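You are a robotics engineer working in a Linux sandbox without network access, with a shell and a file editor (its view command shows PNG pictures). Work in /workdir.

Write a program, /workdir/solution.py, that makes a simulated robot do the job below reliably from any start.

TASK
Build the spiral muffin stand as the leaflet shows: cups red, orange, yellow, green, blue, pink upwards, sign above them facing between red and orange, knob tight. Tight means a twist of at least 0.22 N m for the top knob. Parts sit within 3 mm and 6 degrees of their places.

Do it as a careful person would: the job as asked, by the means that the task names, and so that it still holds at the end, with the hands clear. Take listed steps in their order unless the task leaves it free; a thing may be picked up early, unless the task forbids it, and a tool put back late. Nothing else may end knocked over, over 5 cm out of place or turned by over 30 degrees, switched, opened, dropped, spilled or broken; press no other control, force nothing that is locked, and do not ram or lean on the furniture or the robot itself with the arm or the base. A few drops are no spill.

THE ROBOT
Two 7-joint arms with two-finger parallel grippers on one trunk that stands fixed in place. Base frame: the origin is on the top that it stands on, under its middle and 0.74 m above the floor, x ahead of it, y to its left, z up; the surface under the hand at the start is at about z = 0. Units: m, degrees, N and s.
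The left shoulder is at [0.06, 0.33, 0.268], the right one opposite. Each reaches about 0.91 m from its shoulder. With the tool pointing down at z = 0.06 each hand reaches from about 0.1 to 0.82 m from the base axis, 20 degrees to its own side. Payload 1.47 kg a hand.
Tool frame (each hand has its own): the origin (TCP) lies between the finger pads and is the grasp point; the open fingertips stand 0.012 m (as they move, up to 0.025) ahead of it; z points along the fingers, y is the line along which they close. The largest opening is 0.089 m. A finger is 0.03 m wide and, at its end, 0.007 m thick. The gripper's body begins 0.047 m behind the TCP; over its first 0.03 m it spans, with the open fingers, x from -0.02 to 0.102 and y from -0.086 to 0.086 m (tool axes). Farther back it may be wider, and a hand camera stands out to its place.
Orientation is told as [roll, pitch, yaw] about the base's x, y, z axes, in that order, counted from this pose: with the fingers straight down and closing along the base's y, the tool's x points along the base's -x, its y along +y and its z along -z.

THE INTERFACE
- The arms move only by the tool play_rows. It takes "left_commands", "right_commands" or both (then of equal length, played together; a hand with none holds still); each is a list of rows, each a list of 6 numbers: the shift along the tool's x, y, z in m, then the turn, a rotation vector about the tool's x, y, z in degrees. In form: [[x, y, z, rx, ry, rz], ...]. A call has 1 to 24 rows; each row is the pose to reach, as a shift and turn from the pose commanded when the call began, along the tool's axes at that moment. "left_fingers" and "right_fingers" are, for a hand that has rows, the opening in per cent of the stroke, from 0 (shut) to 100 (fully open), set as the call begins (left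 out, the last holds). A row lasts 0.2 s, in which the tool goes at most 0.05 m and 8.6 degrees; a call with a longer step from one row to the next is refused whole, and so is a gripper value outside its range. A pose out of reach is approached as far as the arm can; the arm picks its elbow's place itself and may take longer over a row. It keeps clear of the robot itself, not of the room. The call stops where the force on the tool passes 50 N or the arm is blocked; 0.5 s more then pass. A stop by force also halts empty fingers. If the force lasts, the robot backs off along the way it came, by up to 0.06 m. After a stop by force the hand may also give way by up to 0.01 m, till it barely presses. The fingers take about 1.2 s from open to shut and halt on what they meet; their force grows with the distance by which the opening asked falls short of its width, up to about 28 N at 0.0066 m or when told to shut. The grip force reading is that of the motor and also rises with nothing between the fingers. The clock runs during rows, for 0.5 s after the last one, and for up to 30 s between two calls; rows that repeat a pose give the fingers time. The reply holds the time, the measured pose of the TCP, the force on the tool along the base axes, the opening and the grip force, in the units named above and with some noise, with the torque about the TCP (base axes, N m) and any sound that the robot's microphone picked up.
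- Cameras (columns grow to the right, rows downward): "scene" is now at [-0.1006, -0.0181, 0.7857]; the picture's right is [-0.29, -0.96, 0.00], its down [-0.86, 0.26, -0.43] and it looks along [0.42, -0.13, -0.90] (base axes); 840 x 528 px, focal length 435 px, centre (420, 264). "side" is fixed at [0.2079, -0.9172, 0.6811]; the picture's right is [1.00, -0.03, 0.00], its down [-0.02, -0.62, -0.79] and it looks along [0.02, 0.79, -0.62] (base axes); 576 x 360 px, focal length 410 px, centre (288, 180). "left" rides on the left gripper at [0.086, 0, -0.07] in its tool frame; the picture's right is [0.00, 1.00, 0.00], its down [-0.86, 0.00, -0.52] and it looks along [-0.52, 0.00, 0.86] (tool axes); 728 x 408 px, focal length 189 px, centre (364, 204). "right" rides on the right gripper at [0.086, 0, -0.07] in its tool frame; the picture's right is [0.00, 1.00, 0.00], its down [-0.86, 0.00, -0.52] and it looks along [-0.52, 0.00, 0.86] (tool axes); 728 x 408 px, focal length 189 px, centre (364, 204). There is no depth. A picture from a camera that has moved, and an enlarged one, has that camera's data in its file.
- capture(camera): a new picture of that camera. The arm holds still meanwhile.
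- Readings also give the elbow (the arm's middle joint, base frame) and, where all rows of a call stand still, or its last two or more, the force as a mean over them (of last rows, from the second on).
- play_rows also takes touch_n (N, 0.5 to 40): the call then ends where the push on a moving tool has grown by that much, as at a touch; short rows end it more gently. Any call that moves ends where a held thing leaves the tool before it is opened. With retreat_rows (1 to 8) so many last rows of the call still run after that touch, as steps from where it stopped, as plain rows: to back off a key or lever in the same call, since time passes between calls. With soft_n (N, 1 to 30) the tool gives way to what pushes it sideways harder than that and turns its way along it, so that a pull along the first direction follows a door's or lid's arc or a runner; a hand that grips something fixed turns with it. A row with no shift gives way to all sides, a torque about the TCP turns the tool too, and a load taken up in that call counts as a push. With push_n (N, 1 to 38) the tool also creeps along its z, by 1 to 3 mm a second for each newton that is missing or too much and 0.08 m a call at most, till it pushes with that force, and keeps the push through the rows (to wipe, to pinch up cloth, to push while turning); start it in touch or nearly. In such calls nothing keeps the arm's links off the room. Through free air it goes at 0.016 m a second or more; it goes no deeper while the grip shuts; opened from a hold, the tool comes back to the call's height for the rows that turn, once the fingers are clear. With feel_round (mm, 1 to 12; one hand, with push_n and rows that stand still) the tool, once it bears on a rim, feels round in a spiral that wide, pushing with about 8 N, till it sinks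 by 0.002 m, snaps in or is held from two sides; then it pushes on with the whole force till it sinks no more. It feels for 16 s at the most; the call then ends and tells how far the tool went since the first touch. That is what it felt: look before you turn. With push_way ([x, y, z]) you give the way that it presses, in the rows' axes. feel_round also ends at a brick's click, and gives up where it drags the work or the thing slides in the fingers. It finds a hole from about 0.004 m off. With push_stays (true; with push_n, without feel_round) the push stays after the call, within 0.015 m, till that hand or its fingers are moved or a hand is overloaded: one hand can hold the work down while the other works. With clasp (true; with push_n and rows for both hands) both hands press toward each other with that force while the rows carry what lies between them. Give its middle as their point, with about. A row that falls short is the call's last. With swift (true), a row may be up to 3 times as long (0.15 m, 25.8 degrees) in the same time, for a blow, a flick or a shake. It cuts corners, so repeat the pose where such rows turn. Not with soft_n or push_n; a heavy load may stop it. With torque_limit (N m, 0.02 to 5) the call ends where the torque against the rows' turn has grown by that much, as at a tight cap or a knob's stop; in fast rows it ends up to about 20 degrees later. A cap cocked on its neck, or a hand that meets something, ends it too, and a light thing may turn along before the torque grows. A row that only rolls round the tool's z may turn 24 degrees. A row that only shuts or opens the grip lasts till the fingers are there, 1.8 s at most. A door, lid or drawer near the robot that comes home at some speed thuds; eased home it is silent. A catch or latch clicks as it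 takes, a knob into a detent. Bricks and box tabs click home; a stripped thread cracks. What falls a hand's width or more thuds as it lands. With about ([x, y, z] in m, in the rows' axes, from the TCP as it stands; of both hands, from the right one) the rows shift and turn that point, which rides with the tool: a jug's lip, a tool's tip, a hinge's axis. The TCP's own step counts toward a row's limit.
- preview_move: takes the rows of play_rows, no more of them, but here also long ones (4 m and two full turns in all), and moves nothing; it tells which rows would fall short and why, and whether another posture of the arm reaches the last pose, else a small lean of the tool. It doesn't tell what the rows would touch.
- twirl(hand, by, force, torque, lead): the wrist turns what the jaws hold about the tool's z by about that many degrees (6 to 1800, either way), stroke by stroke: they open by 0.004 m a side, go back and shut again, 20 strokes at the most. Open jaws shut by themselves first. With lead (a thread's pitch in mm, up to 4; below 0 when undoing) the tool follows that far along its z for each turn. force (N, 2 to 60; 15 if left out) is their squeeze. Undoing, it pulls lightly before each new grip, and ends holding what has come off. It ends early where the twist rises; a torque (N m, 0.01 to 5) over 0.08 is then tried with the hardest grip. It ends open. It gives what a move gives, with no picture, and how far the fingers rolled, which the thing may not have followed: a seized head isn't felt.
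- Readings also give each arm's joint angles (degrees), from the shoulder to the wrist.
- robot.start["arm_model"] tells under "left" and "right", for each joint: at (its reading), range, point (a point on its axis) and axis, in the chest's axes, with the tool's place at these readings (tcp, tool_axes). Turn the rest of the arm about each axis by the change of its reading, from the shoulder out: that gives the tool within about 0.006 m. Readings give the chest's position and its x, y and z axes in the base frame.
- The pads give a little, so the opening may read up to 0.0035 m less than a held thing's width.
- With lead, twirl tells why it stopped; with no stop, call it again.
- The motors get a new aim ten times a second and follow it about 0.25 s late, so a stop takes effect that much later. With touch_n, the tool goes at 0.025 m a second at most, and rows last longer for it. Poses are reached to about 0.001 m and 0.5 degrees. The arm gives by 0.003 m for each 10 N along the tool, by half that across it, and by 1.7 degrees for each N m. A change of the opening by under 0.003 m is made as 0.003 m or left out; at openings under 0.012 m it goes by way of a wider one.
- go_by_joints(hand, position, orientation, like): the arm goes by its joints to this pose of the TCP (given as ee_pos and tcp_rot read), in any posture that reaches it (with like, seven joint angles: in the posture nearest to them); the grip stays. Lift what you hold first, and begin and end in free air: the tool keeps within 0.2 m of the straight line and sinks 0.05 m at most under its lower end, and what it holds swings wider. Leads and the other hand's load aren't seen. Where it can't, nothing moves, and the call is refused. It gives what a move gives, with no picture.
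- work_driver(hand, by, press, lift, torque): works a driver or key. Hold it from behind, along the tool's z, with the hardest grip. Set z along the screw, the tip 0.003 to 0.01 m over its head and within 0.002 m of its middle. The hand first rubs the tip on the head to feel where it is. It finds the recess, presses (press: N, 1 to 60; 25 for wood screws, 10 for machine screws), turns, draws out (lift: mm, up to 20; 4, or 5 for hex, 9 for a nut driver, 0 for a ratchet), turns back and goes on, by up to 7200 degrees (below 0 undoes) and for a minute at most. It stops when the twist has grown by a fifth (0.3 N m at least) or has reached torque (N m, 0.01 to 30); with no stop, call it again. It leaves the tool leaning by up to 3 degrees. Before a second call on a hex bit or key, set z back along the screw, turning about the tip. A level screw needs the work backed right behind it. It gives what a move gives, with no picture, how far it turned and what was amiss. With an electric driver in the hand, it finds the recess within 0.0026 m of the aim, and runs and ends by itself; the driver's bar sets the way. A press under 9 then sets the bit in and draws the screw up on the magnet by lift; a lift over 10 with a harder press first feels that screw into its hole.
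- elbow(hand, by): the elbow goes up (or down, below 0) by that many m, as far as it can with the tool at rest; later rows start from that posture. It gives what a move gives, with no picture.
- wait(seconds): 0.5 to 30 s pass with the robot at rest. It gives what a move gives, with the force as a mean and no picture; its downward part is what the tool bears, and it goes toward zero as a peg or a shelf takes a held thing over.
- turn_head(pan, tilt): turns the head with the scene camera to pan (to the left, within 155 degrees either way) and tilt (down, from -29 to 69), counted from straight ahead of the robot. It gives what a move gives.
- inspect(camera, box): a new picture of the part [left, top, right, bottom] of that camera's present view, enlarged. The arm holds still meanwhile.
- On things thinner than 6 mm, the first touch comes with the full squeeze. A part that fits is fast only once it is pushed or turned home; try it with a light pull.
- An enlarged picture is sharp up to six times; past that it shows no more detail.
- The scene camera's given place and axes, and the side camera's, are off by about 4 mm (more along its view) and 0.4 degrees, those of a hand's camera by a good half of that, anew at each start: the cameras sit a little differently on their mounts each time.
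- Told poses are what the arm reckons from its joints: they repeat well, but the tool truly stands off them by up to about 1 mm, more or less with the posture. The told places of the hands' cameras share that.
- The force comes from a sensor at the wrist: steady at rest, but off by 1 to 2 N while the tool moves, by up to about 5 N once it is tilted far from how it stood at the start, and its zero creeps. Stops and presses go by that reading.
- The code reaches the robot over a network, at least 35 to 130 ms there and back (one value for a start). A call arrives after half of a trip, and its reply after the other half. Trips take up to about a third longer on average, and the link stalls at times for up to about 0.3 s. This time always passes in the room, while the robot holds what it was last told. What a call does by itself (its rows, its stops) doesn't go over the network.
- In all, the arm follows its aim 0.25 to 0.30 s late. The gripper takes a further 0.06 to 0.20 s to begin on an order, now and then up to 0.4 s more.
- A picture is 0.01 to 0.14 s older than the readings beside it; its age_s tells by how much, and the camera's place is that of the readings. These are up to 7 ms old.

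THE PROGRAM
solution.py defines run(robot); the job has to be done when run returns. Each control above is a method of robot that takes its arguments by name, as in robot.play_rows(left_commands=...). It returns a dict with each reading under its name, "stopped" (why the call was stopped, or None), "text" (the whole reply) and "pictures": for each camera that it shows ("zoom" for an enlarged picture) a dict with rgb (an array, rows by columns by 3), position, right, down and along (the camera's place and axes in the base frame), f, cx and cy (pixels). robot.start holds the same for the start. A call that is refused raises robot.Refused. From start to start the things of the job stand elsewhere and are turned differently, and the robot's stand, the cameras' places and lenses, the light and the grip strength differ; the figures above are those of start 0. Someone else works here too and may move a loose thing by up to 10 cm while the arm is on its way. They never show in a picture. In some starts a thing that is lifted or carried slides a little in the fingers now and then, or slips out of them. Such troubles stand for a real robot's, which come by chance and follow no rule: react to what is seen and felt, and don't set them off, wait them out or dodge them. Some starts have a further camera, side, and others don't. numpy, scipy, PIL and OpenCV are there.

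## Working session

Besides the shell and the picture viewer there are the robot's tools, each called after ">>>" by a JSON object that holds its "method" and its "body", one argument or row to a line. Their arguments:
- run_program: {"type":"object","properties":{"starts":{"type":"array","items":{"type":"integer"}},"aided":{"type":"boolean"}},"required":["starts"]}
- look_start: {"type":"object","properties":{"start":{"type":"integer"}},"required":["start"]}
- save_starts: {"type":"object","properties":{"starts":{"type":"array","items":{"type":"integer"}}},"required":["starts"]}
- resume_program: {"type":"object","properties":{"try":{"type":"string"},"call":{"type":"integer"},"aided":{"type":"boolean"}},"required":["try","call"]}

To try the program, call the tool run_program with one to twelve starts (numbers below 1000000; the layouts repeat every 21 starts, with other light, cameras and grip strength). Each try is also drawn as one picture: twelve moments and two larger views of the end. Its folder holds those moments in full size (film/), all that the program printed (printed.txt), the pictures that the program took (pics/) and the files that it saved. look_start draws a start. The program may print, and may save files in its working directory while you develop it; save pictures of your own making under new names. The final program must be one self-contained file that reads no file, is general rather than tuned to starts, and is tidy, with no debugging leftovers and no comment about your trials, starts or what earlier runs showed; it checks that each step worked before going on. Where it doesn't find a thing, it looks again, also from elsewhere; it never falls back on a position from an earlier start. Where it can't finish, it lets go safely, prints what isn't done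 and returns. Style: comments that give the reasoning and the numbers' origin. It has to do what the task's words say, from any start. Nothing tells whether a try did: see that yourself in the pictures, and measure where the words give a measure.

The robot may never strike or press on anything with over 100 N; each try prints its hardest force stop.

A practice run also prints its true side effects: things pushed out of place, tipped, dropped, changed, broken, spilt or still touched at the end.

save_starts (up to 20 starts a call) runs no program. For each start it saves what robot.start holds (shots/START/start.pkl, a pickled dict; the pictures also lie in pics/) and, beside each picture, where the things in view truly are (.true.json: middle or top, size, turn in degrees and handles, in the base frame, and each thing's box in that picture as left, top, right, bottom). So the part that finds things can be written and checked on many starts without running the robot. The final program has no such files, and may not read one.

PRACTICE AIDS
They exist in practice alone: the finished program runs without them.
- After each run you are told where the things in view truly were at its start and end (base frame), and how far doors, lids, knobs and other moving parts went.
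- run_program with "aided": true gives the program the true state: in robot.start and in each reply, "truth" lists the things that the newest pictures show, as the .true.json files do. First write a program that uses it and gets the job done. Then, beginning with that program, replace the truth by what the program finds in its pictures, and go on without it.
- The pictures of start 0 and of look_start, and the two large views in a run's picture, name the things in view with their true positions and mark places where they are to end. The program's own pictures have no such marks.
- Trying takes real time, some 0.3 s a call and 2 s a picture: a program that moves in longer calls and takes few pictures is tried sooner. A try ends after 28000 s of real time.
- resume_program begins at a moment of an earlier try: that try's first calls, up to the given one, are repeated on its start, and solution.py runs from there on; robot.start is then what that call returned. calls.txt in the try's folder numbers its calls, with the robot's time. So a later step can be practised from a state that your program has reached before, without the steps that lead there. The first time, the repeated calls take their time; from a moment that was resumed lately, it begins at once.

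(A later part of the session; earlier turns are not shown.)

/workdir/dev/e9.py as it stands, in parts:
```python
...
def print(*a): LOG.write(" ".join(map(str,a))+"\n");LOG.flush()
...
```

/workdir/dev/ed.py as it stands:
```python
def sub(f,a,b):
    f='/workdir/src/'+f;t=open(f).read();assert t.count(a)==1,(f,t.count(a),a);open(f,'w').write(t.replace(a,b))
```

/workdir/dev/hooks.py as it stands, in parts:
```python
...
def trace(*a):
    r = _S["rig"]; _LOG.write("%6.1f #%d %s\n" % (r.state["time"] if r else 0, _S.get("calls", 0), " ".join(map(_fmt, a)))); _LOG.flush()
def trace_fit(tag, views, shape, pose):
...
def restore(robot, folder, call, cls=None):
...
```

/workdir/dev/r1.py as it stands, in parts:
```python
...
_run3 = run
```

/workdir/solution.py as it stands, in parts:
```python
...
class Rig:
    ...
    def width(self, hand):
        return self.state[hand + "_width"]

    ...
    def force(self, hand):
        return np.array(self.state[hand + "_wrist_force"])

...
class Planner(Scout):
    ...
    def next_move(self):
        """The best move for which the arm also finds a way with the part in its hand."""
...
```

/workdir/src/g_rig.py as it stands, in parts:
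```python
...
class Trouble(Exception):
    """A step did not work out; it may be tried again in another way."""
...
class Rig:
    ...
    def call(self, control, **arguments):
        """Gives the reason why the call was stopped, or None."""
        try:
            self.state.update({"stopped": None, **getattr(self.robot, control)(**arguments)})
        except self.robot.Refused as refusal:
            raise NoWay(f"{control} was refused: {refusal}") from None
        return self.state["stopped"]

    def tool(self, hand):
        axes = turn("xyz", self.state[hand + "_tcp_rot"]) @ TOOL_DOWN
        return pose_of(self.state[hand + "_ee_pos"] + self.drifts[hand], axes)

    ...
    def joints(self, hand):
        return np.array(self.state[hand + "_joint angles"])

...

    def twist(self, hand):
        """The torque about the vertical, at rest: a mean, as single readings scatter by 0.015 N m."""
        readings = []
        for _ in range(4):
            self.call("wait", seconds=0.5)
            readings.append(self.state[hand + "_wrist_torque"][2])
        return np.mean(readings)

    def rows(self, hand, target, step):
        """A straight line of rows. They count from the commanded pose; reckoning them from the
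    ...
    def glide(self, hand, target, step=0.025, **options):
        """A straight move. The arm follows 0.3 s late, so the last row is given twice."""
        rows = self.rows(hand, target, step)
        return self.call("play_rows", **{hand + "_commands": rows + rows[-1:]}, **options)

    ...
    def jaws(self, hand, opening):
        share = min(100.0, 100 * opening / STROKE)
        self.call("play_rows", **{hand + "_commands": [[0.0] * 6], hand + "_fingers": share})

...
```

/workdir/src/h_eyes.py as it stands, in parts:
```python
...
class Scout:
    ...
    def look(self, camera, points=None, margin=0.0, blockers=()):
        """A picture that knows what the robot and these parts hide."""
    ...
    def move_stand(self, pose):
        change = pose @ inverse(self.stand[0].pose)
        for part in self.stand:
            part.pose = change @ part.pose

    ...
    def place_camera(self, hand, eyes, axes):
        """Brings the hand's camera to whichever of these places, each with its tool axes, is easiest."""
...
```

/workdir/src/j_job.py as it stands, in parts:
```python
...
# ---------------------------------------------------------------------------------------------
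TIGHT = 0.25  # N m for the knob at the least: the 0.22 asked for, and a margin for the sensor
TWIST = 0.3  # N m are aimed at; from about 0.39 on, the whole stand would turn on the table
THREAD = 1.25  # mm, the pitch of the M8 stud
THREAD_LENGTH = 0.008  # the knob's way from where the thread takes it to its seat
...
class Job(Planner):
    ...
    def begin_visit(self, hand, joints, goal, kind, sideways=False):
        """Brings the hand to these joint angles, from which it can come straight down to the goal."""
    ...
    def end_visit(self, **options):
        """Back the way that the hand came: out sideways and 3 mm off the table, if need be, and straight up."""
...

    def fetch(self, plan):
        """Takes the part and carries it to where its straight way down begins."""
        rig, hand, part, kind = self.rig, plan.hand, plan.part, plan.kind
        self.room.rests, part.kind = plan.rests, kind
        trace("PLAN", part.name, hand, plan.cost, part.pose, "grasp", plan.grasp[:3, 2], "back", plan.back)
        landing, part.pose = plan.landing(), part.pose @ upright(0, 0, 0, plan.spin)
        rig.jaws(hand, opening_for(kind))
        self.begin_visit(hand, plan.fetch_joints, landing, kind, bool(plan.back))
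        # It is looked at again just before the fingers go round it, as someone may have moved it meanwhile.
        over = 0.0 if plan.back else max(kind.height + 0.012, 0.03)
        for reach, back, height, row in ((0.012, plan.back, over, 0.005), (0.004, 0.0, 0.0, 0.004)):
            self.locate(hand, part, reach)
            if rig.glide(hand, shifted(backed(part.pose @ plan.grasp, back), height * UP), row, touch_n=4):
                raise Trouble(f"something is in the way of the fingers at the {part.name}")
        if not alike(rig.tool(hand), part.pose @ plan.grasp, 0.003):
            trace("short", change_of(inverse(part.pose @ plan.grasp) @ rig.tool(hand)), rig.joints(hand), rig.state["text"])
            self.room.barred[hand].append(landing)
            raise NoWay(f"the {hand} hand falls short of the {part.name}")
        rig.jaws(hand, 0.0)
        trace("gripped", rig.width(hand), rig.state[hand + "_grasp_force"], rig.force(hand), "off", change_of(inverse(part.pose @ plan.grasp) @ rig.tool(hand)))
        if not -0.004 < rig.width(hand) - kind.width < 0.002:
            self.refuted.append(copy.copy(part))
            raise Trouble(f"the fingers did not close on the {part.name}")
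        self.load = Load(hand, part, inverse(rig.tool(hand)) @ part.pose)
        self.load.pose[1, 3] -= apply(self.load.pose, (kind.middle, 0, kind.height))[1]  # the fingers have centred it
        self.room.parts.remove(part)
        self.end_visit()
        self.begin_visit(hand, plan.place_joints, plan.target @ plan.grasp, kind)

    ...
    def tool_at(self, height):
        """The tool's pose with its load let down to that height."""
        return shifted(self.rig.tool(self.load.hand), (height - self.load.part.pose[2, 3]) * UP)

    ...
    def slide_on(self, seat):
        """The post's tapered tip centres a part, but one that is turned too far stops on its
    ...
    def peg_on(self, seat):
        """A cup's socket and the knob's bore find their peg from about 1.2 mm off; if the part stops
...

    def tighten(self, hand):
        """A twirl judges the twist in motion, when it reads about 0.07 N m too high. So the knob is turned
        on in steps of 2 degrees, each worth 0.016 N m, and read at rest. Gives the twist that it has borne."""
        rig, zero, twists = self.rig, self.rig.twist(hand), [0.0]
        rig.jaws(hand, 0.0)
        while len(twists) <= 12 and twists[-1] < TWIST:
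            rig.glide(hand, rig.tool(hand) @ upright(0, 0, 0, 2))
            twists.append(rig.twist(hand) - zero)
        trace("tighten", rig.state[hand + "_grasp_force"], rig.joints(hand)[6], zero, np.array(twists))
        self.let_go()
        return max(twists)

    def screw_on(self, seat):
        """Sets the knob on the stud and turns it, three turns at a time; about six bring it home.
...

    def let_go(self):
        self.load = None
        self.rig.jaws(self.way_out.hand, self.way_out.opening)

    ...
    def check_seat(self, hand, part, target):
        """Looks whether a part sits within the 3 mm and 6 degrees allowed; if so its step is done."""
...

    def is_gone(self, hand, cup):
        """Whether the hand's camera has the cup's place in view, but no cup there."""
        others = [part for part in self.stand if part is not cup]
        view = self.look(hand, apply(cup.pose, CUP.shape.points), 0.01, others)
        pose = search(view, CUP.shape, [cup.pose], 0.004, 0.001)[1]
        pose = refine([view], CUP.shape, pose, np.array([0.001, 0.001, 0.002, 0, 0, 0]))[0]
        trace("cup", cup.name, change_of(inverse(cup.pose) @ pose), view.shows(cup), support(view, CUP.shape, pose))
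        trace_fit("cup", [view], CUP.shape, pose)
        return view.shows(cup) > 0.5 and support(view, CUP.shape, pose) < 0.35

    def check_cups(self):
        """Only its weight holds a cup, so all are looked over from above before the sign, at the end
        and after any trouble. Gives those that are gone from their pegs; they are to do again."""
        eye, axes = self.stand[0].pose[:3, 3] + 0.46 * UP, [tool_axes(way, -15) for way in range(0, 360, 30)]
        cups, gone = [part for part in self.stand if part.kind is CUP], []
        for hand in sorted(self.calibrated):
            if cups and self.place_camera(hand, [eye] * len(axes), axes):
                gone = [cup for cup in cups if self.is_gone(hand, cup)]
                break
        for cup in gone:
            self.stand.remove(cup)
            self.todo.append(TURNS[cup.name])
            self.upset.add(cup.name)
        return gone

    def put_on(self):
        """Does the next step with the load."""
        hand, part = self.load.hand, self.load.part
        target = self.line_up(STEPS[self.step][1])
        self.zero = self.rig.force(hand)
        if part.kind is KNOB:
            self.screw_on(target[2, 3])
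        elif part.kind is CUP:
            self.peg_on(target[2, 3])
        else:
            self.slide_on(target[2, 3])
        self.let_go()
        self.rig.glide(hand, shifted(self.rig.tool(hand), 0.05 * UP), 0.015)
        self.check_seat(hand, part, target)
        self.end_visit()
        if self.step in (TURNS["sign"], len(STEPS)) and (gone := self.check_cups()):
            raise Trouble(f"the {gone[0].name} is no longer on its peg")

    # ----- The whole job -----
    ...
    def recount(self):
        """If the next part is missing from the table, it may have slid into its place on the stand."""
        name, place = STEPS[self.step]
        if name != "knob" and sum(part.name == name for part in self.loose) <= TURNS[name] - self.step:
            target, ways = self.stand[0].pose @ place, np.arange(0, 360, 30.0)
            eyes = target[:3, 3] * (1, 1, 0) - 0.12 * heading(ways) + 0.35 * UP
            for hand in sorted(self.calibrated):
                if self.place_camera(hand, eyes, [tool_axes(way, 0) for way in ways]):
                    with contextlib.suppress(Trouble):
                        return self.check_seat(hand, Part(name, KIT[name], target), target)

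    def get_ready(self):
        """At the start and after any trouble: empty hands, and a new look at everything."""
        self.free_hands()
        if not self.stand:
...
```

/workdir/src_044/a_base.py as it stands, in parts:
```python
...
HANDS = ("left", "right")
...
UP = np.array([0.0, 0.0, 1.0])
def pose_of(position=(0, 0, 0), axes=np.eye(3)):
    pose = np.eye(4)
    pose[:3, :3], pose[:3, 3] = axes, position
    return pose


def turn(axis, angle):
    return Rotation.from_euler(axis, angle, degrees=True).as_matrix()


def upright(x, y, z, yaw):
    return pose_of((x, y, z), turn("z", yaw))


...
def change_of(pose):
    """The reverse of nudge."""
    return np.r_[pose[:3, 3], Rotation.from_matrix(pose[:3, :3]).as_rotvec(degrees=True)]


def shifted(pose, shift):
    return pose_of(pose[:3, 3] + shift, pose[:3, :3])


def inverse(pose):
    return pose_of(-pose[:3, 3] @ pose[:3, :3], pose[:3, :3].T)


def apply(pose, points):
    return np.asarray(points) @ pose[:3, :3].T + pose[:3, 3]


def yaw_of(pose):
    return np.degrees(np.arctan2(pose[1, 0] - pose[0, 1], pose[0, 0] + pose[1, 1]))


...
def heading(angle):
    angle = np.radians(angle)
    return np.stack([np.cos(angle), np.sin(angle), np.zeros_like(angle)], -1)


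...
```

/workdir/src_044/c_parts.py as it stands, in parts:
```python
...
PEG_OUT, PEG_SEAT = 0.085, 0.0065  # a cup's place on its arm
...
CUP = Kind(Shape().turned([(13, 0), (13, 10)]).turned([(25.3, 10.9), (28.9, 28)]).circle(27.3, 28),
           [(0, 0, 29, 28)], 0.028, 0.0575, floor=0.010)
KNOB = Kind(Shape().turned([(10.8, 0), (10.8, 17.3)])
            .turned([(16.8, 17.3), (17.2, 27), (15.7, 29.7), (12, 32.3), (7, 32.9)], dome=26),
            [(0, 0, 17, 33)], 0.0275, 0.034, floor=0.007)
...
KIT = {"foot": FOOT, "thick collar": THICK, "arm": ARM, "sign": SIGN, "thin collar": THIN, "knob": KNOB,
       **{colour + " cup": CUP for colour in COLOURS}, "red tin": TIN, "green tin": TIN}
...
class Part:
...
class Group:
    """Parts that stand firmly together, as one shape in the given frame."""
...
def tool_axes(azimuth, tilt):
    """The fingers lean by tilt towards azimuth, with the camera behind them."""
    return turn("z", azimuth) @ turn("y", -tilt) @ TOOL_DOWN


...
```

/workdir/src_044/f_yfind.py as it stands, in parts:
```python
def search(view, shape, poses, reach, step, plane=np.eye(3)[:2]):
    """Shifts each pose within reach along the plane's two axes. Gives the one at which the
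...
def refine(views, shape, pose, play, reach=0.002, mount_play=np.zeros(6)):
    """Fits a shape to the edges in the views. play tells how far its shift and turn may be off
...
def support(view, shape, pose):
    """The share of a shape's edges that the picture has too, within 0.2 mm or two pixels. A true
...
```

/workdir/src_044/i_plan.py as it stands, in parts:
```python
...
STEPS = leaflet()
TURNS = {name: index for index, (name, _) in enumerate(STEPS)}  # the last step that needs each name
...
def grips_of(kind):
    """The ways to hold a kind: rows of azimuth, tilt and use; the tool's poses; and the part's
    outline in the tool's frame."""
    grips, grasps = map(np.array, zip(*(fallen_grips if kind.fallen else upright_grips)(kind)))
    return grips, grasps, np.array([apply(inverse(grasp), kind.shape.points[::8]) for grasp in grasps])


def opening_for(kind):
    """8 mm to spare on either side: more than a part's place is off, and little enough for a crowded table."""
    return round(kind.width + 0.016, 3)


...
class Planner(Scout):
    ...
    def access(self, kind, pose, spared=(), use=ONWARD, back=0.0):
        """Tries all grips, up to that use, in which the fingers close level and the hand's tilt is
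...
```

```bash
cd /workdir; cat src/i_plan.py; sed -n 448,490p runs/048_start56/log.txt | cut -c1-200
```

```text
# ---------------------------------------------------------------------------------------------
# Planning: which hand takes which part with which grip.
# ---------------------------------------------------------------------------------------------
LIFT = 0.055  # the straight way over a part on the table: enough to clear the others
HOVER = POST_TIP + 0.06  # a part's underside comes to the stand at this height
CRAMPED = 4  # a visit costs about 1 with room all round, and this much with several gaps near their margins
SLANT = 38  # what goes far down the post is held at this tilt, so that the post passes the gripper's body


def leaflet():
    """The steps: each part's name and its pose on the foot, with x along the lowest arm."""
    arms = [upright(0, 0, FOOT_TOP + THICK.height + i * ARM.height, 60 * i) for i in range(6)]
    top = arms[-1][2, 3] + ARM.height
    return [("thick collar", upright(0, 0, FOOT_TOP, 0)), *(("arm", pose) for pose in arms),
            *((colour + " cup", pose @ upright(PEG_OUT, 0, PEG_SEAT, 0)) for colour, pose in zip(COLOURS, arms)),
            ("sign", upright(0, 0, top, 30)), ("thin collar", upright(0, 0, top + SIGN.height, 0)),
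            ("knob", upright(0, 0, top + SIGN.height + THIN.height, 0))]


STEPS = leaflet()
TURNS = {name: index for index, (name, _) in enumerate(STEPS)}  # the last step that needs each name
ONWARD, PLAIN, STEEP = range(3)  # a grip suits the part's next place, or the table only, or is a last resort


def upright_grips(kind):
    """An arm's bar must not point at the camera, and the sign is held across its face."""
    azimuths = {ARM: range(-150, 151, 10), ARM_END: (0, 180), SIGN: (90, 270)}.get(kind, range(0, 360, 15))
    tilts = {THICK: ((SLANT,), (0, 20, -20), (-40, -55)), ARM: ((SLANT,), (0, 20), (-20, -40, -55)),
             ARM_END: ((), (0, 10, -10), (30, -30)), CUP: ((0, 20, -20, 30, SLANT), (-SLANT,), (-55,)),
             SIGN: ((0, 15, -15, 30), (-30,), (SLANT, -45, -55)), THIN: ((0,), (15, -15, 30, -30), (SLANT, -55)),
             KNOB: ((0,), (20, -20, SLANT), (-40, -55))}[kind]
    return [((azimuth, tilt, use), grasp_of(kind, azimuth, tilt))
            for use in (ONWARD, PLAIN, STEEP) for tilt in tilts[use] for azimuth in azimuths]


def fallen_grips(kind):
    """The fingers close along the line that it is rolled about; a round one may be rolled any way."""
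    grips = []
    for tilt, azimuth in itertools.product(np.linspace(*TILTS, 11), range(0, 360, 180 if kind.period else 15)):
        own = azimuth if kind.period else 180 * (tilt < 0)
        if (grasp := fallen_grasp_of(kind, own, tilt)) is not None:
            grips.append(((azimuth, tilt, ONWARD), upright(0, 0, 0, azimuth - own) @ grasp))
    return grips


@functools.cache
def grips_of(kind):
    """The ways to hold a kind: rows of azimuth, tilt and use; the tool's poses; and the part's
    outline in the tool's frame."""
    grips, grasps = map(np.array, zip(*(fallen_grips if kind.fallen else upright_grips)(kind)))
    return grips, grasps, np.array([apply(inverse(grasp), kind.shape.points[::8]) for grasp in grasps])


def opening_for(kind):
    """8 mm to spare on either side: more than a part's place is off, and little enough for a crowded table."""
    return round(kind.width + 0.016, 3)


def stands_on_table(pose):
    return pose[2, 3] < FOOT_TOP / 2 or lean_of(pose) > 45


@dataclass
class Plan:
    cost: float
    hand: str
    part: Part
    kind: Kind  # tells how it is held
    spin: float  # turns the part's frame, by one of its symmetries, to suit the grasp
    grasp: np.ndarray
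    back: float  # the hand comes down this far beside the part
    fetch_joints: np.ndarray
    place_joints: np.ndarray
    target: np.ndarray
    rests: dict

    def landing(self):
        return backed(self.part.pose @ upright(0, 0, 0, self.spin) @ self.grasp, self.back)


@dataclass
class Access:
    """For each hand and grip: the cost of coming down to a part at this pose, and the joint angles to begin with."""
    kind: Kind
    pose: np.ndarray
    back: float
    rests: dict
    costs: np.ndarray
    joints: np.ndarray

    def __bool__(self):
        return bool(np.isfinite(self.costs).any())


def pair(part, fetching, placing, extra=0.0):
    """The easiest plan that joins these two accesses with one grip, or None."""
    kind, (grips, grasps, _) = fetching.kind, grips_of(fetching.kind)
    spins = grips[:, None, 0] - grips[:, 0]
    same = (grips[:, None, 1] == grips[:, 1]) & (spins % (kind.period or 1) == 0)
    awkward = np.where(same, np.abs(grips[:, 1]) / 100 + (grips[:, 2] == STEEP), np.inf)
    costs = fetching.costs[:, :, None] + placing.costs[:, None] + awkward
    costs += np.abs(fetching.joints[:, :, None] - placing.joints[:, None]).sum(3) / 1000 + extra
    side, i, j = best = np.unravel_index(costs.argmin(), costs.shape)
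    if np.isinf(costs[best]):
        return None
    return Plan(costs[best], HANDS[side], part, kind, spins[i, j], grasps[j], fetching.back,
                fetching.joints[side, i], placing.joints[side, j], placing.pose, fetching.rests)


def cheapest(plans):
    return min(filter(None, plans), key=lambda plan: plan.cost, default=None)


class Planner(Scout):
    @property
    def step(self):
        return min(self.todo, default=len(STEPS))

    @property
    def loose(self):
        return [part for part in self.room.parts if part.kind is not TIN and part not in self.stand]

    @contextlib.contextmanager
    def foreseen(self, count, gone=(), yaw=0):
        """Within this the room is as it will be after that many steps, without the parts that are gone."""
        real, frame = (self.room.parts, self.stand), self.stand[0].pose @ upright(0, 0, 0, yaw)
        coming = [Part(name, KIT[name], frame @ place)
                  for step, (name, place) in enumerate(STEPS[:count]) if step in self.todo]
        self.room.parts, self.stand = [part for part in real[0] if part not in gone] + coming, real[1] + coming
        try:
            yield frame
        finally:
            self.room.parts, self.stand = real

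    def bearers(self, pose):
        """What of the stand a part at that pose touches, or slides along."""
        if stands_on_table(pose):
            return []
        if apart(pose, self.stand[0].pose) < PEG_OUT / 2:
            return [self.stand[1], [part for part in self.stand if part.kind not in (CUP, POST)][-1]]
        arms = [part for part in self.stand if part.kind is ARM]
        return [min(arms, key=lambda arm: abs(arm.pose[2, 3] + PEG_SEAT - pose[2, 3]))]

    def access(self, kind, pose, spared=(), use=ONWARD, back=0.0):
        """Tries all grips, up to that use, in which the fingers close level and the hand's tilt is
        allowed. A hand that slides in from the side does so fingers first."""
        grips, grasps, loads = grips_of(kind)
        x, y, z = (pose @ grasps)[:, 2, :3].T  # how far the tool's axes point upwards
        tilts = np.degrees(np.arctan2(-x, -z)).round()
        tried = (grips[:, 2] <= use) & (np.abs(y) < 0.1) & (tilts >= TILTS[0]) & (tilts <= TILTS[1])
        tried &= tilts * back >= 0
        rise, spared = LIFT if stands_on_table(pose) else HOVER - pose[2, 3], [*spared, *self.bearers(pose)]
        costs, joints = np.full((2, len(grips)), np.inf), np.zeros((2, len(grips), 7))
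        for side, hand in enumerate(HANDS if tried.any() else ()):
            costs[side, tried], joints[side, tried] = self.room.visits(
                hand, pose @ grasps[tried], rise, opening_for(kind), loads[tried], spared, back)
        return Access(kind, pose, back, self.room.rests, costs, joints)

    def fetchings(self, part, use=PLAIN):
        """All accesses to a loose part. As a last resort it is drawn out sideways from under an overhang."""
        kinds, found = (ARM, ARM_END) if part.kind is ARM else (part.kind,), []
        for backs in ((0.0,), (0.04, -0.04), (0.08, -0.08))[:3 if use == STEEP else 1]:
            if all(fetching.costs.min() > CRAMPED for fetching in found):
                found += [self.access(kind, part.pose, [part], use, back) for kind in kinds for back in backs]
        return list(filter(None, found))

    def placings(self, kind, step, spared=()):
        """The accesses to where a part goes next: its place on the stand, or room to be set upright."""
        places = self.free_places(kind)[:60] @ kind.tipped if kind.fallen else [self.stand[0].pose @ STEPS[step][1]]
        return list(itertools.islice(filter(None, (self.access(kind, place, spared) for place in places)), 12))

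    def direct(self, parts, step):
        """The easiest way to take one of these like parts to its next place in one grip, or None."""
        placings = self.placings(parts[0].kind, step, parts[:len(parts) == 1])
        fetchings = [(part, self.access(part.kind, part.pose, [part])) for part in parts if placings]
        return cheapest(pair(*fetching, placing) for fetching in fetchings for placing in placings)

    def somehow(self, planning, parts, step):
        """Plans with the arms at their usual rests, and failing that with them turned away from a part."""
        for shunned in (None, *parts) if parts else ():
            self.choose_rests(shunned)
            plan = planning([shunned] if shunned else parts, step)
            if plan:
                return plan
        return None

    def cramped(self, parts, count, limit, gone=()):
        """Those of the parts that would cost more than the limit to take after that many steps."""
        self.choose_rests()
        found = []
        for part in (part for part in parts if apart(part.pose, self.stand[0].pose) < 0.3):
            earlier = [other for other in self.loose if TURNS[other.name] < TURNS[part.name]]
            with self.foreseen(count, [*gone, *earlier]):
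                if not any(fetching.costs.min() < limit for fetching in self.fetchings(part)):
                    found.append(part)
        return found

    def free_places(self, kind):
        """Poses on the table with room all round, the roomiest first, and those in front before those aside."""
        yaws = range(0, 360, 60 if kind.period > 60 or kind.fallen else 360)
        places = np.array([upright(x, y, 0, yaw) for x in np.arange(0.16, 0.58, 0.04)
                           for y in np.arange(-0.52, 0.53, 0.04) for yaw in yaws])
        solids, spiral = Part("", kind, np.eye(4)).solids(), (*self.stand[0].pose[:2, 3], 0, PEG_OUT + 0.06, 0, 0)
        around = np.r_[self.room.solids(), self.room.trunk, [spiral]] + (0, 0, 0, 0.03, 0.3, 0)  # 30 mm for a finger
        centres = carry(places, solids[:, :3])
        gaps = np.minimum(least_gap(centres, solids[:, 3], around), self.room.clutter_gap(centres, solids[:, 3] + 0.03))
        order = np.argsort(0.1 * np.hypot(places[:, 0, 3] - 0.33, places[:, 1, 3]) - gaps)
        return places[order[gaps[order] > -0.015]]

    def detour(self, parts, step):
        """A plan that takes one of the parts to a place on the table from which it can go on at
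        that step, or None."""
        kind, plans = parts[0].kind, []
        fetchings = [(part, fetching) for part in parts for fetching in self.fetchings(part, STEEP)]
        with self.foreseen(step, parts):
            placings = self.placings(kind, step)
        for count, place in enumerate(self.free_places(kind)[:150] if placings and fetchings else ()):
            with self.foreseen(step):
                again = self.access(kind, place)
            if onward := cheapest(pair(parts[0], again, placing) for placing in placings):
                downs = {held: self.access(held, place, use=STEEP) for held in {each.kind for _, each in fetchings}}
                plans += [pair(part, fetching, downs[fetching.kind], onward.cost) for part, fetching in fetchings]
            if any(plans) and count >= 10:
                break
        return cheapest(plans)

    def spiral_costs(self, yaw=0):
        """What it will cost to put on each cup that is still to come, and the sign."""
        costs = []
        for step, (name, place) in enumerate(STEPS):
            if step in self.todo and KIT[name] in (CUP, SIGN):
                with self.foreseen(step, self.loose, yaw) as frame:
                    costs.append(min(self.access(KIT[name], frame @ place).costs.min(), 100))
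        trace("spiral", yaw, np.round(costs, 1).tolist())
        return np.array(costs)

    def choose_spiral(self):
        """The lowest arm may point along any of the post's six flats. Takes the one that leaves the
        hands most room, and turns the foot's frame to it."""
        yaw = min(range(0, 360, 60), key=lambda yaw: (self.spiral_costs(yaw) ** 2).sum())
        self.move_stand(self.stand[0].pose @ upright(0, 0, 0, yaw))

    def roomier_place(self):
        """If a peg is too close to a column or anything else that is tall: a free pose for the foot,
        within 45 mm and 25 degrees of its own, that gives the pegs 10 mm more at least. Else None."""
        if TURNS["sign"] not in self.todo or self.spiral_costs().max() < 2.5:
            return None
        ways = [(0, 0, 0), *(reach * way for reach in (0.015, 0.03, 0.045) for way in RING)]
        poses = self.stand[0].pose @ np.array([upright(*way, yaw) for way in ways for yaw in (0, 12, -12, 25, -25)])
        columns = [(*arm.shoulder[:2], 0.15, 0.047, 0.16, 0) for arm in self.rig.arms.values()]
        around = np.r_[self.room.solids(self.stand), self.room.trunk, columns]
        rims, pegs = carry(poses, np.array([0.01 * UP])), carry(poses, PEG_OUT * RING[::2] + 0.1 * UP)
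        free = gap_to(rims, around).min(1) - FOOT.bulk[0][2] / 1000
        tall = around[around[:, 2] + around[:, 4] > 0.05]
        space = np.minimum(gap_to(pegs[:, :, None], tall).min((1, 2)), self.room.clutter_gap(pegs, 0.0))
        worth = space.clip(None, 0.09) + 0.3 * free.clip(None, 0.03)
        best = np.where(free > min(free[0] - 0.001, 0.01), worth, -1).argmax()
        trace("roomier", space[0], space[best], free[0], free[best], poses[best])
        return poses[best] if space[best] > space[0] + 0.01 else None

    def best_move(self):
        """The plan for the next part. What has fallen over is set upright first. Of the arms, those
        go first that the growing stand would shut in; any other part that it would shut in is moved
        out beforehand."""
        step, name = self.step, STEPS[self.step][0]
        for part in (part for part in self.loose if part.kind.fallen):
            if plan := self.somehow(self.direct, [part], step) or self.somehow(self.detour, [part], step):
                return plan
        standing = [part for part in self.loose if not part.kind.fallen]
        parts = [part for part in standing if part.name == name]
        if all(part.name != name for part in self.loose):
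            raise Trouble(f"the {name} is not to be seen")
        urgent = self.cramped(parts, TURNS[name], 2) if len(parts) > 1 else []
        plan = self.somehow(self.direct, urgent, step) or self.somehow(self.direct, parts, step)
        if plan:
            waiting = [part for part in standing if part is not plan.part]
            for part in self.cramped(waiting, step + 1, CRAMPED, [plan.part]):
                detour = self.somehow(self.detour, [part], step + 1 if part.kind is ARM else TURNS[part.name])
                if detour:
                    return detour
        plan = plan or self.somehow(self.detour, urgent, step) or self.somehow(self.detour, parts, step)
        if not plan:
            for poses in self.room.barred.values():
                poses.clear()  # what failed once is better than nothing
            raise Trouble(f"no hand can take the {name} to its place")
        return plan

    def next_move(self):
        """The best move for which the arm also finds a way with the part in its hand."""
        for _ in range(6):
            plan = self.best_move()
            room, load = copy.copy(self.room), apply(inverse(plan.grasp), plan.kind.shape.points[::8])
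            room.parts, room.rests = [part for part in room.parts if part is not plan.part], plan.rests
            if room.route(plan.hand, plan.fetch_joints, plan.place_joints, opening_for(plan.kind), load) is not None:
                return plan
            self.room.barred[plan.hand].append(plan.landing())
        raise Trouble(f"no way was found for the {plan.part.name}")
1523.1 #1074 tighten 28 -21.7 -0.0375 [0 0.295 0.225 0.215 0.23 0.1525 0.19 0.125 0.135 0.06 0.005 -0.005 0.0325]
1527.5 #1078 seat knob [0.49 0.17 -0.24 mm 0.00 0.61 0.00] 0.3398 
1527.5 #1078 TROUBLE the knob is not seen in its place
1529.6 #1081    watch scene 0.07844 0.1789 0.9077 0.224 [0.0436 0.001]
1529.6 #1081 route left [[46, 24, 29, 71, -11, 88, -22], [37, 24, 25, 65, 5, 93, -90]]
1532.3 #1083    watch scene 0.08445 0.1836 1 0.2904 [0.0285 0.005]
1532.3 #1084 cup red cup [-3.04 -2.67 0.03 mm 0.00 0.00 0.00] 1 0.09787
1532.3 #1085 cup orange cup [-2.19 -2.36 -0.30 mm 0.00 0.00 -0.00] 0.9556 0.166
1532.3 #1086 cup yellow cup [2.01 -2.82 0.14 mm 0.00 0.00 0.00] 0.9778 0.166
1532.3 #1087 cup green cup [3.72 -2.29 -0.11 mm 0.00 0.00 0.00] 1 0.1144
1532.3 #1088 cup blue cup [-0.04 -0.07 -0.26 mm 0.00 0.00 0.00] 0.9556 0.0166
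1532.3 #1089 cup pink cup [0.75 3.89 -0.20 mm 0.00 0.00 0.00] 1 0.04015
1532.3 #1089 route left [[35, 24, 27, 65, 4, 93, -90], [29, -41, 24, 119, 8, 87, 30]]
1537.6 #1092    watch scene 0.1072 0.2113 1 0.2946 [0.0284 0.0061]
1537.6 #1093 route left [[29, -42, 24, 119, 9, 87, 30], [-90, -20, 0, 55, 0, 145, 0]]
1545.2 #1097 route right [[-29, -20, -1, 55, 0, 145, 0], [-12, -67, -3, 131, -5, 101, 5]]
1548.2 #1100    watch scene 0.1108 0.2171 1 0.3096 [0.0284 0.0061]
1548.2 #1101 route right [[-12, -68, -3, 131, -5, 101, 5], [-46, -78, -14, 124, 0, 129, -70]]
1561.6 #1102    swing off right [-46 -78 -14 124 -0 129 -70] [-51 -77 -15 124 0 129 -74]
1561.6 #1103    watch scene 0.117 0.2112 1 0.2794 [0.0264 0.0041]
1561.6 #1104 route right [[-51, -77, -15, 124, 0, 129, -74], [36, -34, 11, 113, 21, 105, -110]]
1567.8 #1108    watch scene 0.1385 0.1387 0.6556 0.3697 [0.0274 0.0101]
1567.8 #1109 route right [[36, -34, 12, 113, 21, 106, -110], [-6, -34, -10, 118, 3, 84, -35]]
1573.7 #1112    watch scene 0.1123 0.2171 1 0.3096 [0.0284 0.0061]
1573.7 #1113 route right [[-6, -34, -11, 117, 3, 84, -35], [-30, -20, 0, 55, 0, 145, 0]]
1582.1 #1114 route left [[-86, -20, -2, 55, -1, 145, 2], [-33, -35, 54, 102, 28, 84, 0]]
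1586.6 #1119    watch scene 0.1091 0.2146 1 0.2967 [0.0284 0.0061]
1586.6 #1120 route left [[-31, -34, 54, 102, 26, 83, 1], [-90, -20, 0, 55, 0, 145, 0]]
1597.7 #1124    swing off left [-90 -20 0 55 0 145 0] [-84 -20 -2 55 -1 145 2]
1597.7 #1124 route right [[-29, -20, 0, 55, 0, 145, 0], [-42, -28, -11, 110, -20, 102, 105]]
1601.3 #1127    watch scene 0.1161 0.2144 1 0.3014 [0.0284 0.0061]
1601.3 #1128 route right [[-43, -28, -11, 110, -20, 102, 105], [-27, -28, -29, 110, -5, 83, -35]]
1607.6 #1131    watch scene 0.1203 0.2165 1 0.3019 [0.0284 0.0061]
1607.6 #1132 route right [[-27, -28, -30, 110, -5, 83, -35], [-30, -20, 0, 55, 0, 145, 0]]
1614.0 #1134 route left [[-84, -20, -2, 55, -1, 145, 3], [45, -56, -13, 122, 3, 121, -120]]
1618.3 #1137    watch scene 0.1081 0.2155 1 0.2959 [0.0284 0.0061]
1618.3 #1138 route left [[46, -56, -13, 122, 2, 121, -119], [1, -64, -3, 131, 3, 99, -20]]
1624.3 #1141    watch scene 0.1117 0.2133 1 0.2999 [0.0284 0.0061]
1624.3 #1142 stock 10 views; missing ['knob', 'red cup', 'orange cup', 'yellow cup', 'green cup', 'blue cup', 'pink cup'] errors [] fallen []
1624.3 #1142 route left [[1, -63, -3, 130, 3, 99, -20], [49, 32, 23, 67, -12, 83, -140]]
1635.0 #1147    watch scene 0.1051 0.1963 0.995 0.333 [0.0244 0.0061]
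1635.0 #1148 seat red cup [-0.08 0.13 -0.22 mm -0.19 -0.14 0.00] 0.08661 
1635.0 #1148 route left [[50, 32, 22, 67, -11, 83, -140], [38, 37, 25, -3, -18, 128, -99], [-90, -20, 0, 55, 0, 145, 0]]
```

```bash
cd /workdir; grep -n -A34 "^def search" src/*.py | cut -d- -f3- | head -60; grep -n -A22 "^def support" src/*.py | cut -d- -f3- | head -40; grep -n -A14 "^class Group" src/*.py | cut -d- -f3-; sed -n 1,45p src/a_base.py; cat dev/ed.py; ls runs/048_start191/state*
```

```text
src/f_yfind.py:3:def search(view, shape, poses, reach, step, plane=np.eye(3)[:2]):
    """Shifts each pose within reach along the plane's two axes. Gives the one at which the
    shape's edges lie best on the picture's, after its score, which runs up to 1."""
    shrink = int(max(1, round(view.scale(poses[0][:3, 3]) * step / 1.5)))
    field = view.field(shrink)
    steps = np.linspace(-reach, reach, 2 * int(reach / step) + 1)
    shifts = np.array(list(itertools.product(steps, steps)))
    shifts = np.unique(shifts[np.hypot(*shifts.T) < reach + step] @ plane, axis=0)
    best = 0.0, poses[0]
    for pose in poses:
        points, _, normals = view.edges(shape, pose)
        if len(points) >= 20:
            keep = np.linspace(0, len(points) - 1, min(len(points), 200)).astype(int)
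            (cos, sin), pixels = normals[keep].T, view.project(apply(pose, points[keep]) + shifts[:, None])
            scores = (sample(field, pixels / shrink) * np.c_[cos ** 2 - sin ** 2, 2 * cos * sin]).sum(2).mean(1)
            best = max(best, (scores.max(), shifted(pose, shifts[scores.argmax()])), key=lambda pair: pair[0])
    return best


def refine(views, shape, pose, play, reach=0.002, mount_play=np.zeros(6)):
    """Fits a shape to the edges in the views. play tells how far its shift and turn may be off
    (0 keeps one as it is), mount_play the same for the camera's mount. Gives the pose and the
    change of the mount."""
    play, change = np.r_[play, mount_play], np.zeros(12)
    free = np.flatnonzero(play)

    def relative(view, change):
        return inverse(view.pose @ nudge(change[6:])) @ pose @ nudge(change[:6])

    for narrowing in (1, 1, 0.6, 0.35, 0.2, 0.1, 0.1):
        normal, pull = np.eye(len(free)), -change[free] / play[free]
        for view in views:
            points, pixels, normals = view.edges(shape, view.pose @ relative(view, change))
            if not len(points):
                continue
src/f_yfind.py:51:def support(view, shape, pose):
    """The share of a shape's edges that the picture has too, within 0.2 mm or two pixels. A true
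    fit gets 0.5 to 1; bare wood gives about 0.15."""
    points, pixels, normals = view.edges(shape, pose)
    if len(points) < 10:
        return 0.0
    window = max(3, int(0.0003 * view.scale(apply(pose, points.mean(0)))))
    offsets, slopes = view.match(pixels, normals, window)
    return np.mean((slopes > 0.015) & (np.abs(offsets) < 0.6 * window))


def fit_held(view, shape, frame, kind):
    """Fits a load in the tool's frame; frame is where it was gripped, with z upwards. Between the
    pads it can slide, and an arm's weight can swing it far round. Gives the score and the pose. A
    freer fit always scores a little higher, so it has to win by a margin."""
    play, plane = np.array([0.004, 0.001, 0.004, 1, 5, 3 * bool(kind.period)]), frame[:3, :3:2].T
    swings = range(-32, 33, 2) if kind in (ARM, ARM_END) else (0,)
    pivots = [frame @ pose_of(axes=turn("y", angle)) for angle in swings]
    tries = [(frame, play * (0.12, 0.5, 0.12, 0.1, 0.06, 0.1), 0.0), (frame, play, 0.06),
             (search(view, shape, pivots, 0.012, 0.0006, plane)[1], play, 0.1)]
    poses = [(refine([view], shape, start, freedom)[0], margin) for start, freedom, margin in tries]
    return max(((support(view, shape, pose) - margin, pose) for pose, margin in poses), key=lambda fit: fit[0])

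src/c_parts.py:78:class Group:
    """Parts that stand firmly together, as one shape in the given frame."""

    def __init__(self, parts, frame):
        self.members = [(part.kind.shape, inverse(frame) @ part.pose) for part in parts]
        self.points = np.concatenate([apply(pose, shape.points) for shape, pose in self.members])

    def hides(self, points, eye):
        return np.any([shape.hides(apply(inverse(pose), points), apply(inverse(pose), eye))
                       for shape, pose in self.members], 0)

    def edges(self, eye):
        found = []
        for shape, pose in self.members:
            points, tangents = shape.edges(apply(inverse(pose), eye))
"""Builds the spiral muffin stand of the leaflet.

Each part has an edge model, which is fitted to the hand cameras' pictures: from above to find it,
from close by to grip it, and in one picture with the post or peg to line it up. A planner picks the
hand, the grip and the arm's way, since the robot keeps clear of itself but not of the room. One
hand works at a time and feels each part down to its seat, which is then checked by sight. After any
trouble the hands are freed, the table is surveyed anew and the step is tried again.
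"""
import contextlib
import copy
import functools
import itertools
from dataclasses import dataclass

import cv2
import numpy as np
from scipy import ndimage
from scipy.spatial import ConvexHull
from scipy.spatial.transform import Rotation

# ---------------------------------------------------------------------------------------------
# Poses: 4 x 4 matrices in metres; angles are degrees unless a name or docstring says otherwise.
# ---------------------------------------------------------------------------------------------
HANDS = ("left", "right")
OTHER = {"left": "right", "right": "left"}
TOOL_DOWN = np.diag([-1.0, 1.0, -1.0])  # the tool's axes at roll = pitch = yaw = 0
UP = np.array([0.0, 0.0, 1.0])


def pose_of(position=(0, 0, 0), axes=np.eye(3)):
    pose = np.eye(4)
    pose[:3, :3], pose[:3, 3] = axes, position
    return pose


def turn(axis, angle):
    return Rotation.from_euler(axis, angle, degrees=True).as_matrix()


def upright(x, y, z, yaw):
    return pose_of((x, y, z), turn("z", yaw))


def nudge(change):
    """The pose for a shift (first three numbers) and a rotation vector (last three)."""
def sub(f,a,b):
    f='/workdir/src/'+f;t=open(f).read();assert t.count(a)==1,(f,t.count(a),a);open(f,'w').write(t.replace(a,b))
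runs/048_start191/state076.pkl
runs/048_start191/state1163.pkl
runs/048_start191/state1226.pkl
runs/048_start191/state123.pkl
runs/048_start191/state1289.pkl
runs/048_start191/state1352.pkl
runs/048_start191/state1415.pkl
runs/048_start191/state1478.pkl
runs/048_start191/state1541.pkl
runs/048_start191/state180.pkl
runs/048_start191/state225.pkl
runs/048_start191/state278.pkl
runs/048_start191/state322.pkl
runs/048_start191/state365.pkl
runs/048_start191/state409.pkl
runs/048_start191/state448.pkl
runs/048_start191/state471.pkl
runs/048_start191/state513.pkl
runs/048_start191/state548.pkl
runs/048_start191/state585.pkl
runs/048_start191/state630.pkl
runs/048_start191/state680.pkl
runs/048_start191/state726.pkl
runs/048_start191/state746.pkl
runs/048_start191/state778.pkl
```

```bash
cd /workdir; python - <<'EOF'
exec(open('/workdir/dev/ed.py').read())
t=open('src/j_job.py').read()
a=t.index('    def tighten(self, hand):'); b=t.index('    def let_go(self):')
t=t[:a]+'''    def tighten(self, hand, twist):
        """Turns the knob on by up to 12 degrees, each worth about 0.012 N m, and tells whether it bore
        that twist. Only a slow turn tells: a quick one reads too high, and at rest the reading fades."""
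        self.rig.jaws(hand, 0.0)
        rows = [[0, 0, 0, 0, 0, row / 2] for row in range(1, 25)]
        stop = self.rig.call("play_rows", **{hand + "_commands": rows}, torque_limit=twist)
        trace("tighten", twist, stop, self.rig.state[hand + "_grasp_force"], self.rig.state[hand + "_wrist_torque"][2], self.rig.joints(hand)[6])
        self.let_go()
        return "torque grew" in (stop or "")

    def screw_home(self, hand, home):
        """Turns the knob on its stud, three turns at a time; about six bring it home. The hand drifts
        meanwhile, so it is set back each time to the axis and height of home, the tool's pose at the end."""
        rig, self.load = self.rig, None
        for height in (THREAD_LENGTH / 2, 0, 0, 0, 0, 0):
            stop = rig.call("twirl", hand=hand, by=1080, force=15, torque=SNUG, lead=THREAD) or ""
            trace("twirl", stop, rig.tool(hand), rig.state.get("fingers rolled"), rig.joints(hand)[6])
            if "nothing" in stop:
                raise Trouble("the knob has come off the stud")
            self.let_go()
            back = max(rig.arms[hand].hand * rig.joints(hand)[6] - 140, 0)  # the wrist ends at 175 degrees
            rolled = turn("z", yaw_of(rig.tool(hand) @ inverse(home)) + back)
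            rig.glide(hand, pose_of(home[:3, 3] + height * UP, rolled @ home[:3, :3]))
            for twist in (FIRM, TIGHT) if "rose to the torque" in stop else ():
                if self.tighten(hand, twist):
                    print(f"The knob has borne a twist of {twist} N m.")
                    return
        raise Trouble("the knob does not get tight")

'''+t[b:]
open('src/j_job.py','w').write(t)
sub('j_job.py','''TIGHT = 0.25  # N m for the knob at the least: the 0.22 asked for, and a margin for the sensor
TWIST = 0.3  # N m are aimed at; from about 0.39 on, the whole stand would turn on the table
''','''SNUG = 0.3  # N m end the knob's quick turning; that leaves it at 0.22 to 0.28, too near the mark
FIRM = 0.34  # N m are then aimed at; from about 0.39 on, the whole stand may turn on the table
TIGHT = 0.25  # N m will do where the fingers slip sooner: the 0.22 asked for, and twice the sensor's scatter
''')
sub('g_rig.py','''    def twist(self, hand):
        """The torque about the vertical, at rest: a mean, as single readings scatter by 0.015 N m."""
        readings = []
        for _ in range(4):
            self.call("wait", seconds=0.5)
            readings.append(self.state[hand + "_wrist_torque"][2])
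        return np.mean(readings)

''','')
sub('j_job.py','''            self.screw_on(target[2, 3])
        elif part.kind is CUP:
            self.peg_on(target[2, 3])
        else:
            self.slide_on(target[2, 3])
        self.let_go()
        self.rig.glide(hand, shifted(self.rig.tool(hand), 0.05 * UP), 0.015)
        self.check_seat(hand, part, target)
        self.end_visit()
        if self.step in (TURNS["sign"], len(STEPS)) and (gone := self.check_cups()):
            raise Trouble(f"the {gone[0].name} is no longer on its peg")
''','''            self.peg_on(target[2, 3] + THREAD_LENGTH)
            self.screw_home(hand, self.tool_at(target[2, 3]))
        elif part.kind is CUP:
            self.peg_on(target[2, 3])
        else:
            self.slide_on(target[2, 3])
        self.end_step(hand, part, target)

    def take_up_knob(self, target):
        """Looks for the knob on the stud, anywhere on its way down the thread, and screws it home from there."""
        if not (placing := self.access(KNOB, target)):
            return
        side, grip = np.unravel_index(placing.costs.argmin(), placing.costs.shape)
        hand, grasp = HANDS[side], grips_of(KNOB)[1][grip]
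        self.rig.jaws(hand, opening_for(KNOB))
        self.begin_visit(hand, placing.joints[side, grip], target @ grasp, KNOB)
        view = self.look(hand, apply(target, KNOB.shape.points), 0.02, self.stand[2:])
        poses = [shifted(target, height * UP) for height in np.arange(0, THREAD_LENGTH + 0.003, 0.001)]
        pose = search(view, KNOB.shape, poses, 0.001, 0.0005)[1]
        pose = refine([view], KNOB.shape, pose, np.array([0.0005, 0.0005, 0.002, 0, 0, 0]))[0]
        trace("knob on stud", hand, change_of(inverse(target) @ pose), support(view, KNOB.shape, pose))
        trace_fit("knob on stud", [view], KNOB.shape, pose)
        if support(view, KNOB.shape, pose) < 0.45 or self.rig.glide(hand, pose @ grasp, 0.005, touch_n=4):
            raise Trouble("the knob is neither on the table nor on the stud")
        self.screw_home(hand, shifted(pose, (target - pose)[2, 3] * UP) @ grasp)
        self.end_step(hand, Part("knob", KNOB, target), target)

    def end_step(self, hand, part, target):
        self.let_go()
        self.rig.glide(hand, shifted(self.rig.tool(hand), 0.05 * UP), 0.015)
        self.check_seat(hand, part, target)
        self.end_visit()
        if self.step in (TURNS["sign"], len(STEPS)) and (gone := self.check_cups()):
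            raise Trouble(f"the {gone[0].name} is no longer on its peg")
''')
sub('j_job.py','''        """If the next part is missing from the table, it may have slid into its place on the stand."""
        name, place = STEPS[self.step]
        if name != "knob" and sum(part.name == name for part in self.loose) <= TURNS[name] - self.step:
            target, ways = self.stand[0].pose @ place, np.arange(0, 360, 30.0)
            eyes = target[:3, 3] * (1, 1, 0) - 0.12 * heading(ways) + 0.35 * UP
            for hand in sorted(self.calibrated):
                if self.place_camera(hand, eyes, [tool_axes(way, 0) for way in ways]):
                    with contextlib.suppress(Trouble):
                        return self.check_seat(hand, Part(name, KIT[name], target), target)
''','''        """If the next part is missing from the table, it may have slid into its place on the stand."""
        name, place = STEPS[self.step]
        target, ways = self.stand[0].pose @ place, np.arange(0, 360, 30.0)
        if sum(part.name == name for part in self.loose) > TURNS[name] - self.step:
            return
        if name == "knob":
            return self.take_up_knob(target)
        eyes = target[:3, 3] * (1, 1, 0) - 0.12 * heading(ways) + 0.35 * UP
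        for hand in sorted(self.calibrated):
            if self.place_camera(hand, eyes, [tool_axes(way, 0) for way in ways]):
                with contextlib.suppress(Trouble):
                    return self.check_seat(hand, Part(name, KIT[name], target), target)
''')
sub('j_job.py','''    def is_gone(self, hand, cup):''','''    def find_turn(self, hand):
        """The stand may have turned along with the knob, by up to 24 degrees; the spiral shows it from above."""
        foot, shape = self.stand[0], Group(self.stand, self.stand[0].pose)
        view = self.look(hand, foot.pose[:3, 3] + 0.12 * UP, PEG_OUT + 0.04)
        poses = [foot.pose @ upright(0, 0, 0, angle) for angle in np.arange(-27, 28, 1.5)]
        here, (there, pose) = search(view, shape, [foot.pose], 0.002, 0.001)[0], search(view, shape, poses, 0.008, 0.001)
        trace("turn", here, there, change_of(inverse(foot.pose) @ pose))
        trace_fit("turn", [view], shape, pose)
        if there > max(0.33, here + 0.1):
            self.move_stand(pose)

    def is_gone(self, hand, cup):''')
sub('j_job.py','''                gone = [cup for cup in cups if self.is_gone(hand, cup)]
''','''                self.find_turn(hand)
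                gone = [cup for cup in cups if self.is_gone(hand, cup)]
''')
EOF
grep -n -B2 -A28 "def get_ready" src/j_job.py
```

```text
450-                    return self.check_seat(hand, Part(name, KIT[name], target), target)
451-
452:    def get_ready(self):
453-        """At the start and after any trouble: empty hands, and a new look at everything."""
454-        self.free_hands()
455-        if not self.stand:
456-            self.first_look()
457-        self.choose_rests()
458-        self.check_cups()
459-        self.survey([STEPS[step][0] for step in self.todo])
460-        self.recount()
461-        if self.step < 2:
462-            self.choose_spiral()
463-        if (place := self.roomier_place()) is not None and self.shift_stand(place):
464-            self.get_ready()
465-
466-    def build(self):
467-        """Goes on for as long as eight attempts or moves at the most lead to each further step."""
468-        ready, attempts = False, [0] * len(STEPS)
469-        while self.todo:
470-            plan, attempts[self.step] = None, attempts[self.step] + 1
471-            try:
472-                if not ready:
473-                    self.get_ready()
474-                    ready = True
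475-                plan = self.next_move()
476-                self.fetch(plan)
477-                if stands_on_table(plan.target):
478-                    self.set_down(plan.target)
479-                    ready = not plan.kind.fallen
480-                else:
```

```bash
cd /workdir; python - <<'EOF'
exec(open('/workdir/dev/ed.py').read())
sub('j_job.py','''                    ready = True
                plan = self.next_move()
''','''                    ready = True
                if not self.todo:
                    return
                plan = self.next_move()
''')
sub('j_job.py','''0.02, self.stand[2:])''','''0.02, self.stand)''')
sub('j_job.py','''            raise Trouble("the knob is neither on the table nor on the stud")
''','''            raise Trouble("the knob is neither on the table nor on the stud")
        self.grip(hand, KNOB)
''')
sub('j_job.py','''        rig.jaws(hand, 0.0)
        trace("gripped", rig.width(hand), rig.state[hand + "_grasp_force"], rig.force(hand), "off", change_of(inverse(part.pose @ plan.grasp) @ rig.tool(hand)))
        if not -0.004 < rig.width(hand) - kind.width < 0.002:
            self.refuted.append(copy.copy(part))
''','''        if not self.grip(hand, kind):
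            self.refuted.append(copy.copy(part))
''')
sub('j_job.py','''    def fetch(self, plan):''','''    def grip(self, hand, kind):
        """Shuts the fingers, and tells whether they stand at that kind's width, which may read 3.5 mm short."""
        self.rig.jaws(hand, 0.0)
        trace("gripped", self.rig.width(hand), self.rig.state[hand + "_grasp_force"], self.rig.force(hand))
        return -0.004 < self.rig.width(hand) - kind.width < 0.002

    def fetch(self, plan):''')
sub('j_job.py','''        if support(view, KNOB.shape, pose) < 0.45 or self.rig.glide(hand, pose @ grasp, 0.005, touch_n=4):
            raise Trouble("the knob is neither on the table nor on the stud")
        self.grip(hand, KNOB)
''','''        if support(view, KNOB.shape, pose) < 0.45:
            raise Trouble("the knob is neither on the table nor on the stud")
        if self.rig.glide(hand, pose @ grasp, 0.005, touch_n=4) or not self.grip(hand, KNOB):
            raise Trouble("the fingers did not get round the knob on the stud")
''')
EOF
cat > /tmp/r2.py <<'EOF'
def run(robot):
    """From the moment at which the knob is on the stud but loose: the hand leaves, and the job goes on from a new look."""
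    global Job
    J = restore(robot, "/workdir/runs/048_start191", 778); _S["calls"] = 819; _S["rig"] = J.rig
    J.rig.call("wait", seconds=0.5)
    J.rig.glide("right", shifted(J.rig.tool("right"), 0.08 * UP), 0.015)
    J.move_stand(J.stand[0].pose @ upright(0, 0, 0, 9))   # a wrong belief about the stand's turn
    J.upset.add("knob")
    Job = lambda robot: J
    _run3(robot)
EOF
python build.py dev dev/r1.py /tmp/r2.py; python -m pyflakes solution.py 2>/dev/null | head; python - <<'EOF'
import pickle
D=pickle.load(open('/workdir/runs/048_start191/state778.pkl','rb')); print([(p[0],p[2]) for p in D['parts']], D['calibrated'])
EOF
grep -n "line up knob\|knob touches" runs/048_start191/log.txt
```

```text
2355 lines
[('green tin', -1), ('red tin', -1), ('foot', 0), ('post', 1), ('thick collar', 2), ('arm', 3), ('arm', 4), ('arm', 5), ('arm', 6), ('arm', 7), ('arm', 8), ('red cup', 9), ('knob', -1), ('orange cup', 10), ('yellow cup', 11), ('green cup', 12), ('blue cup', 13), ('pink cup', 14), ('sign', 15), ('thin collar', 16)] {'right', 'left'}
439:1069.2 #800 line up knob [-0.27 -0.18 -0.69 mm 0.00 0.00 -0.44] 0.7875 0.8256
450:1082.8 #813 knob touches <358.4 -206.8 236.4 y-94.4 l0.1>
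```

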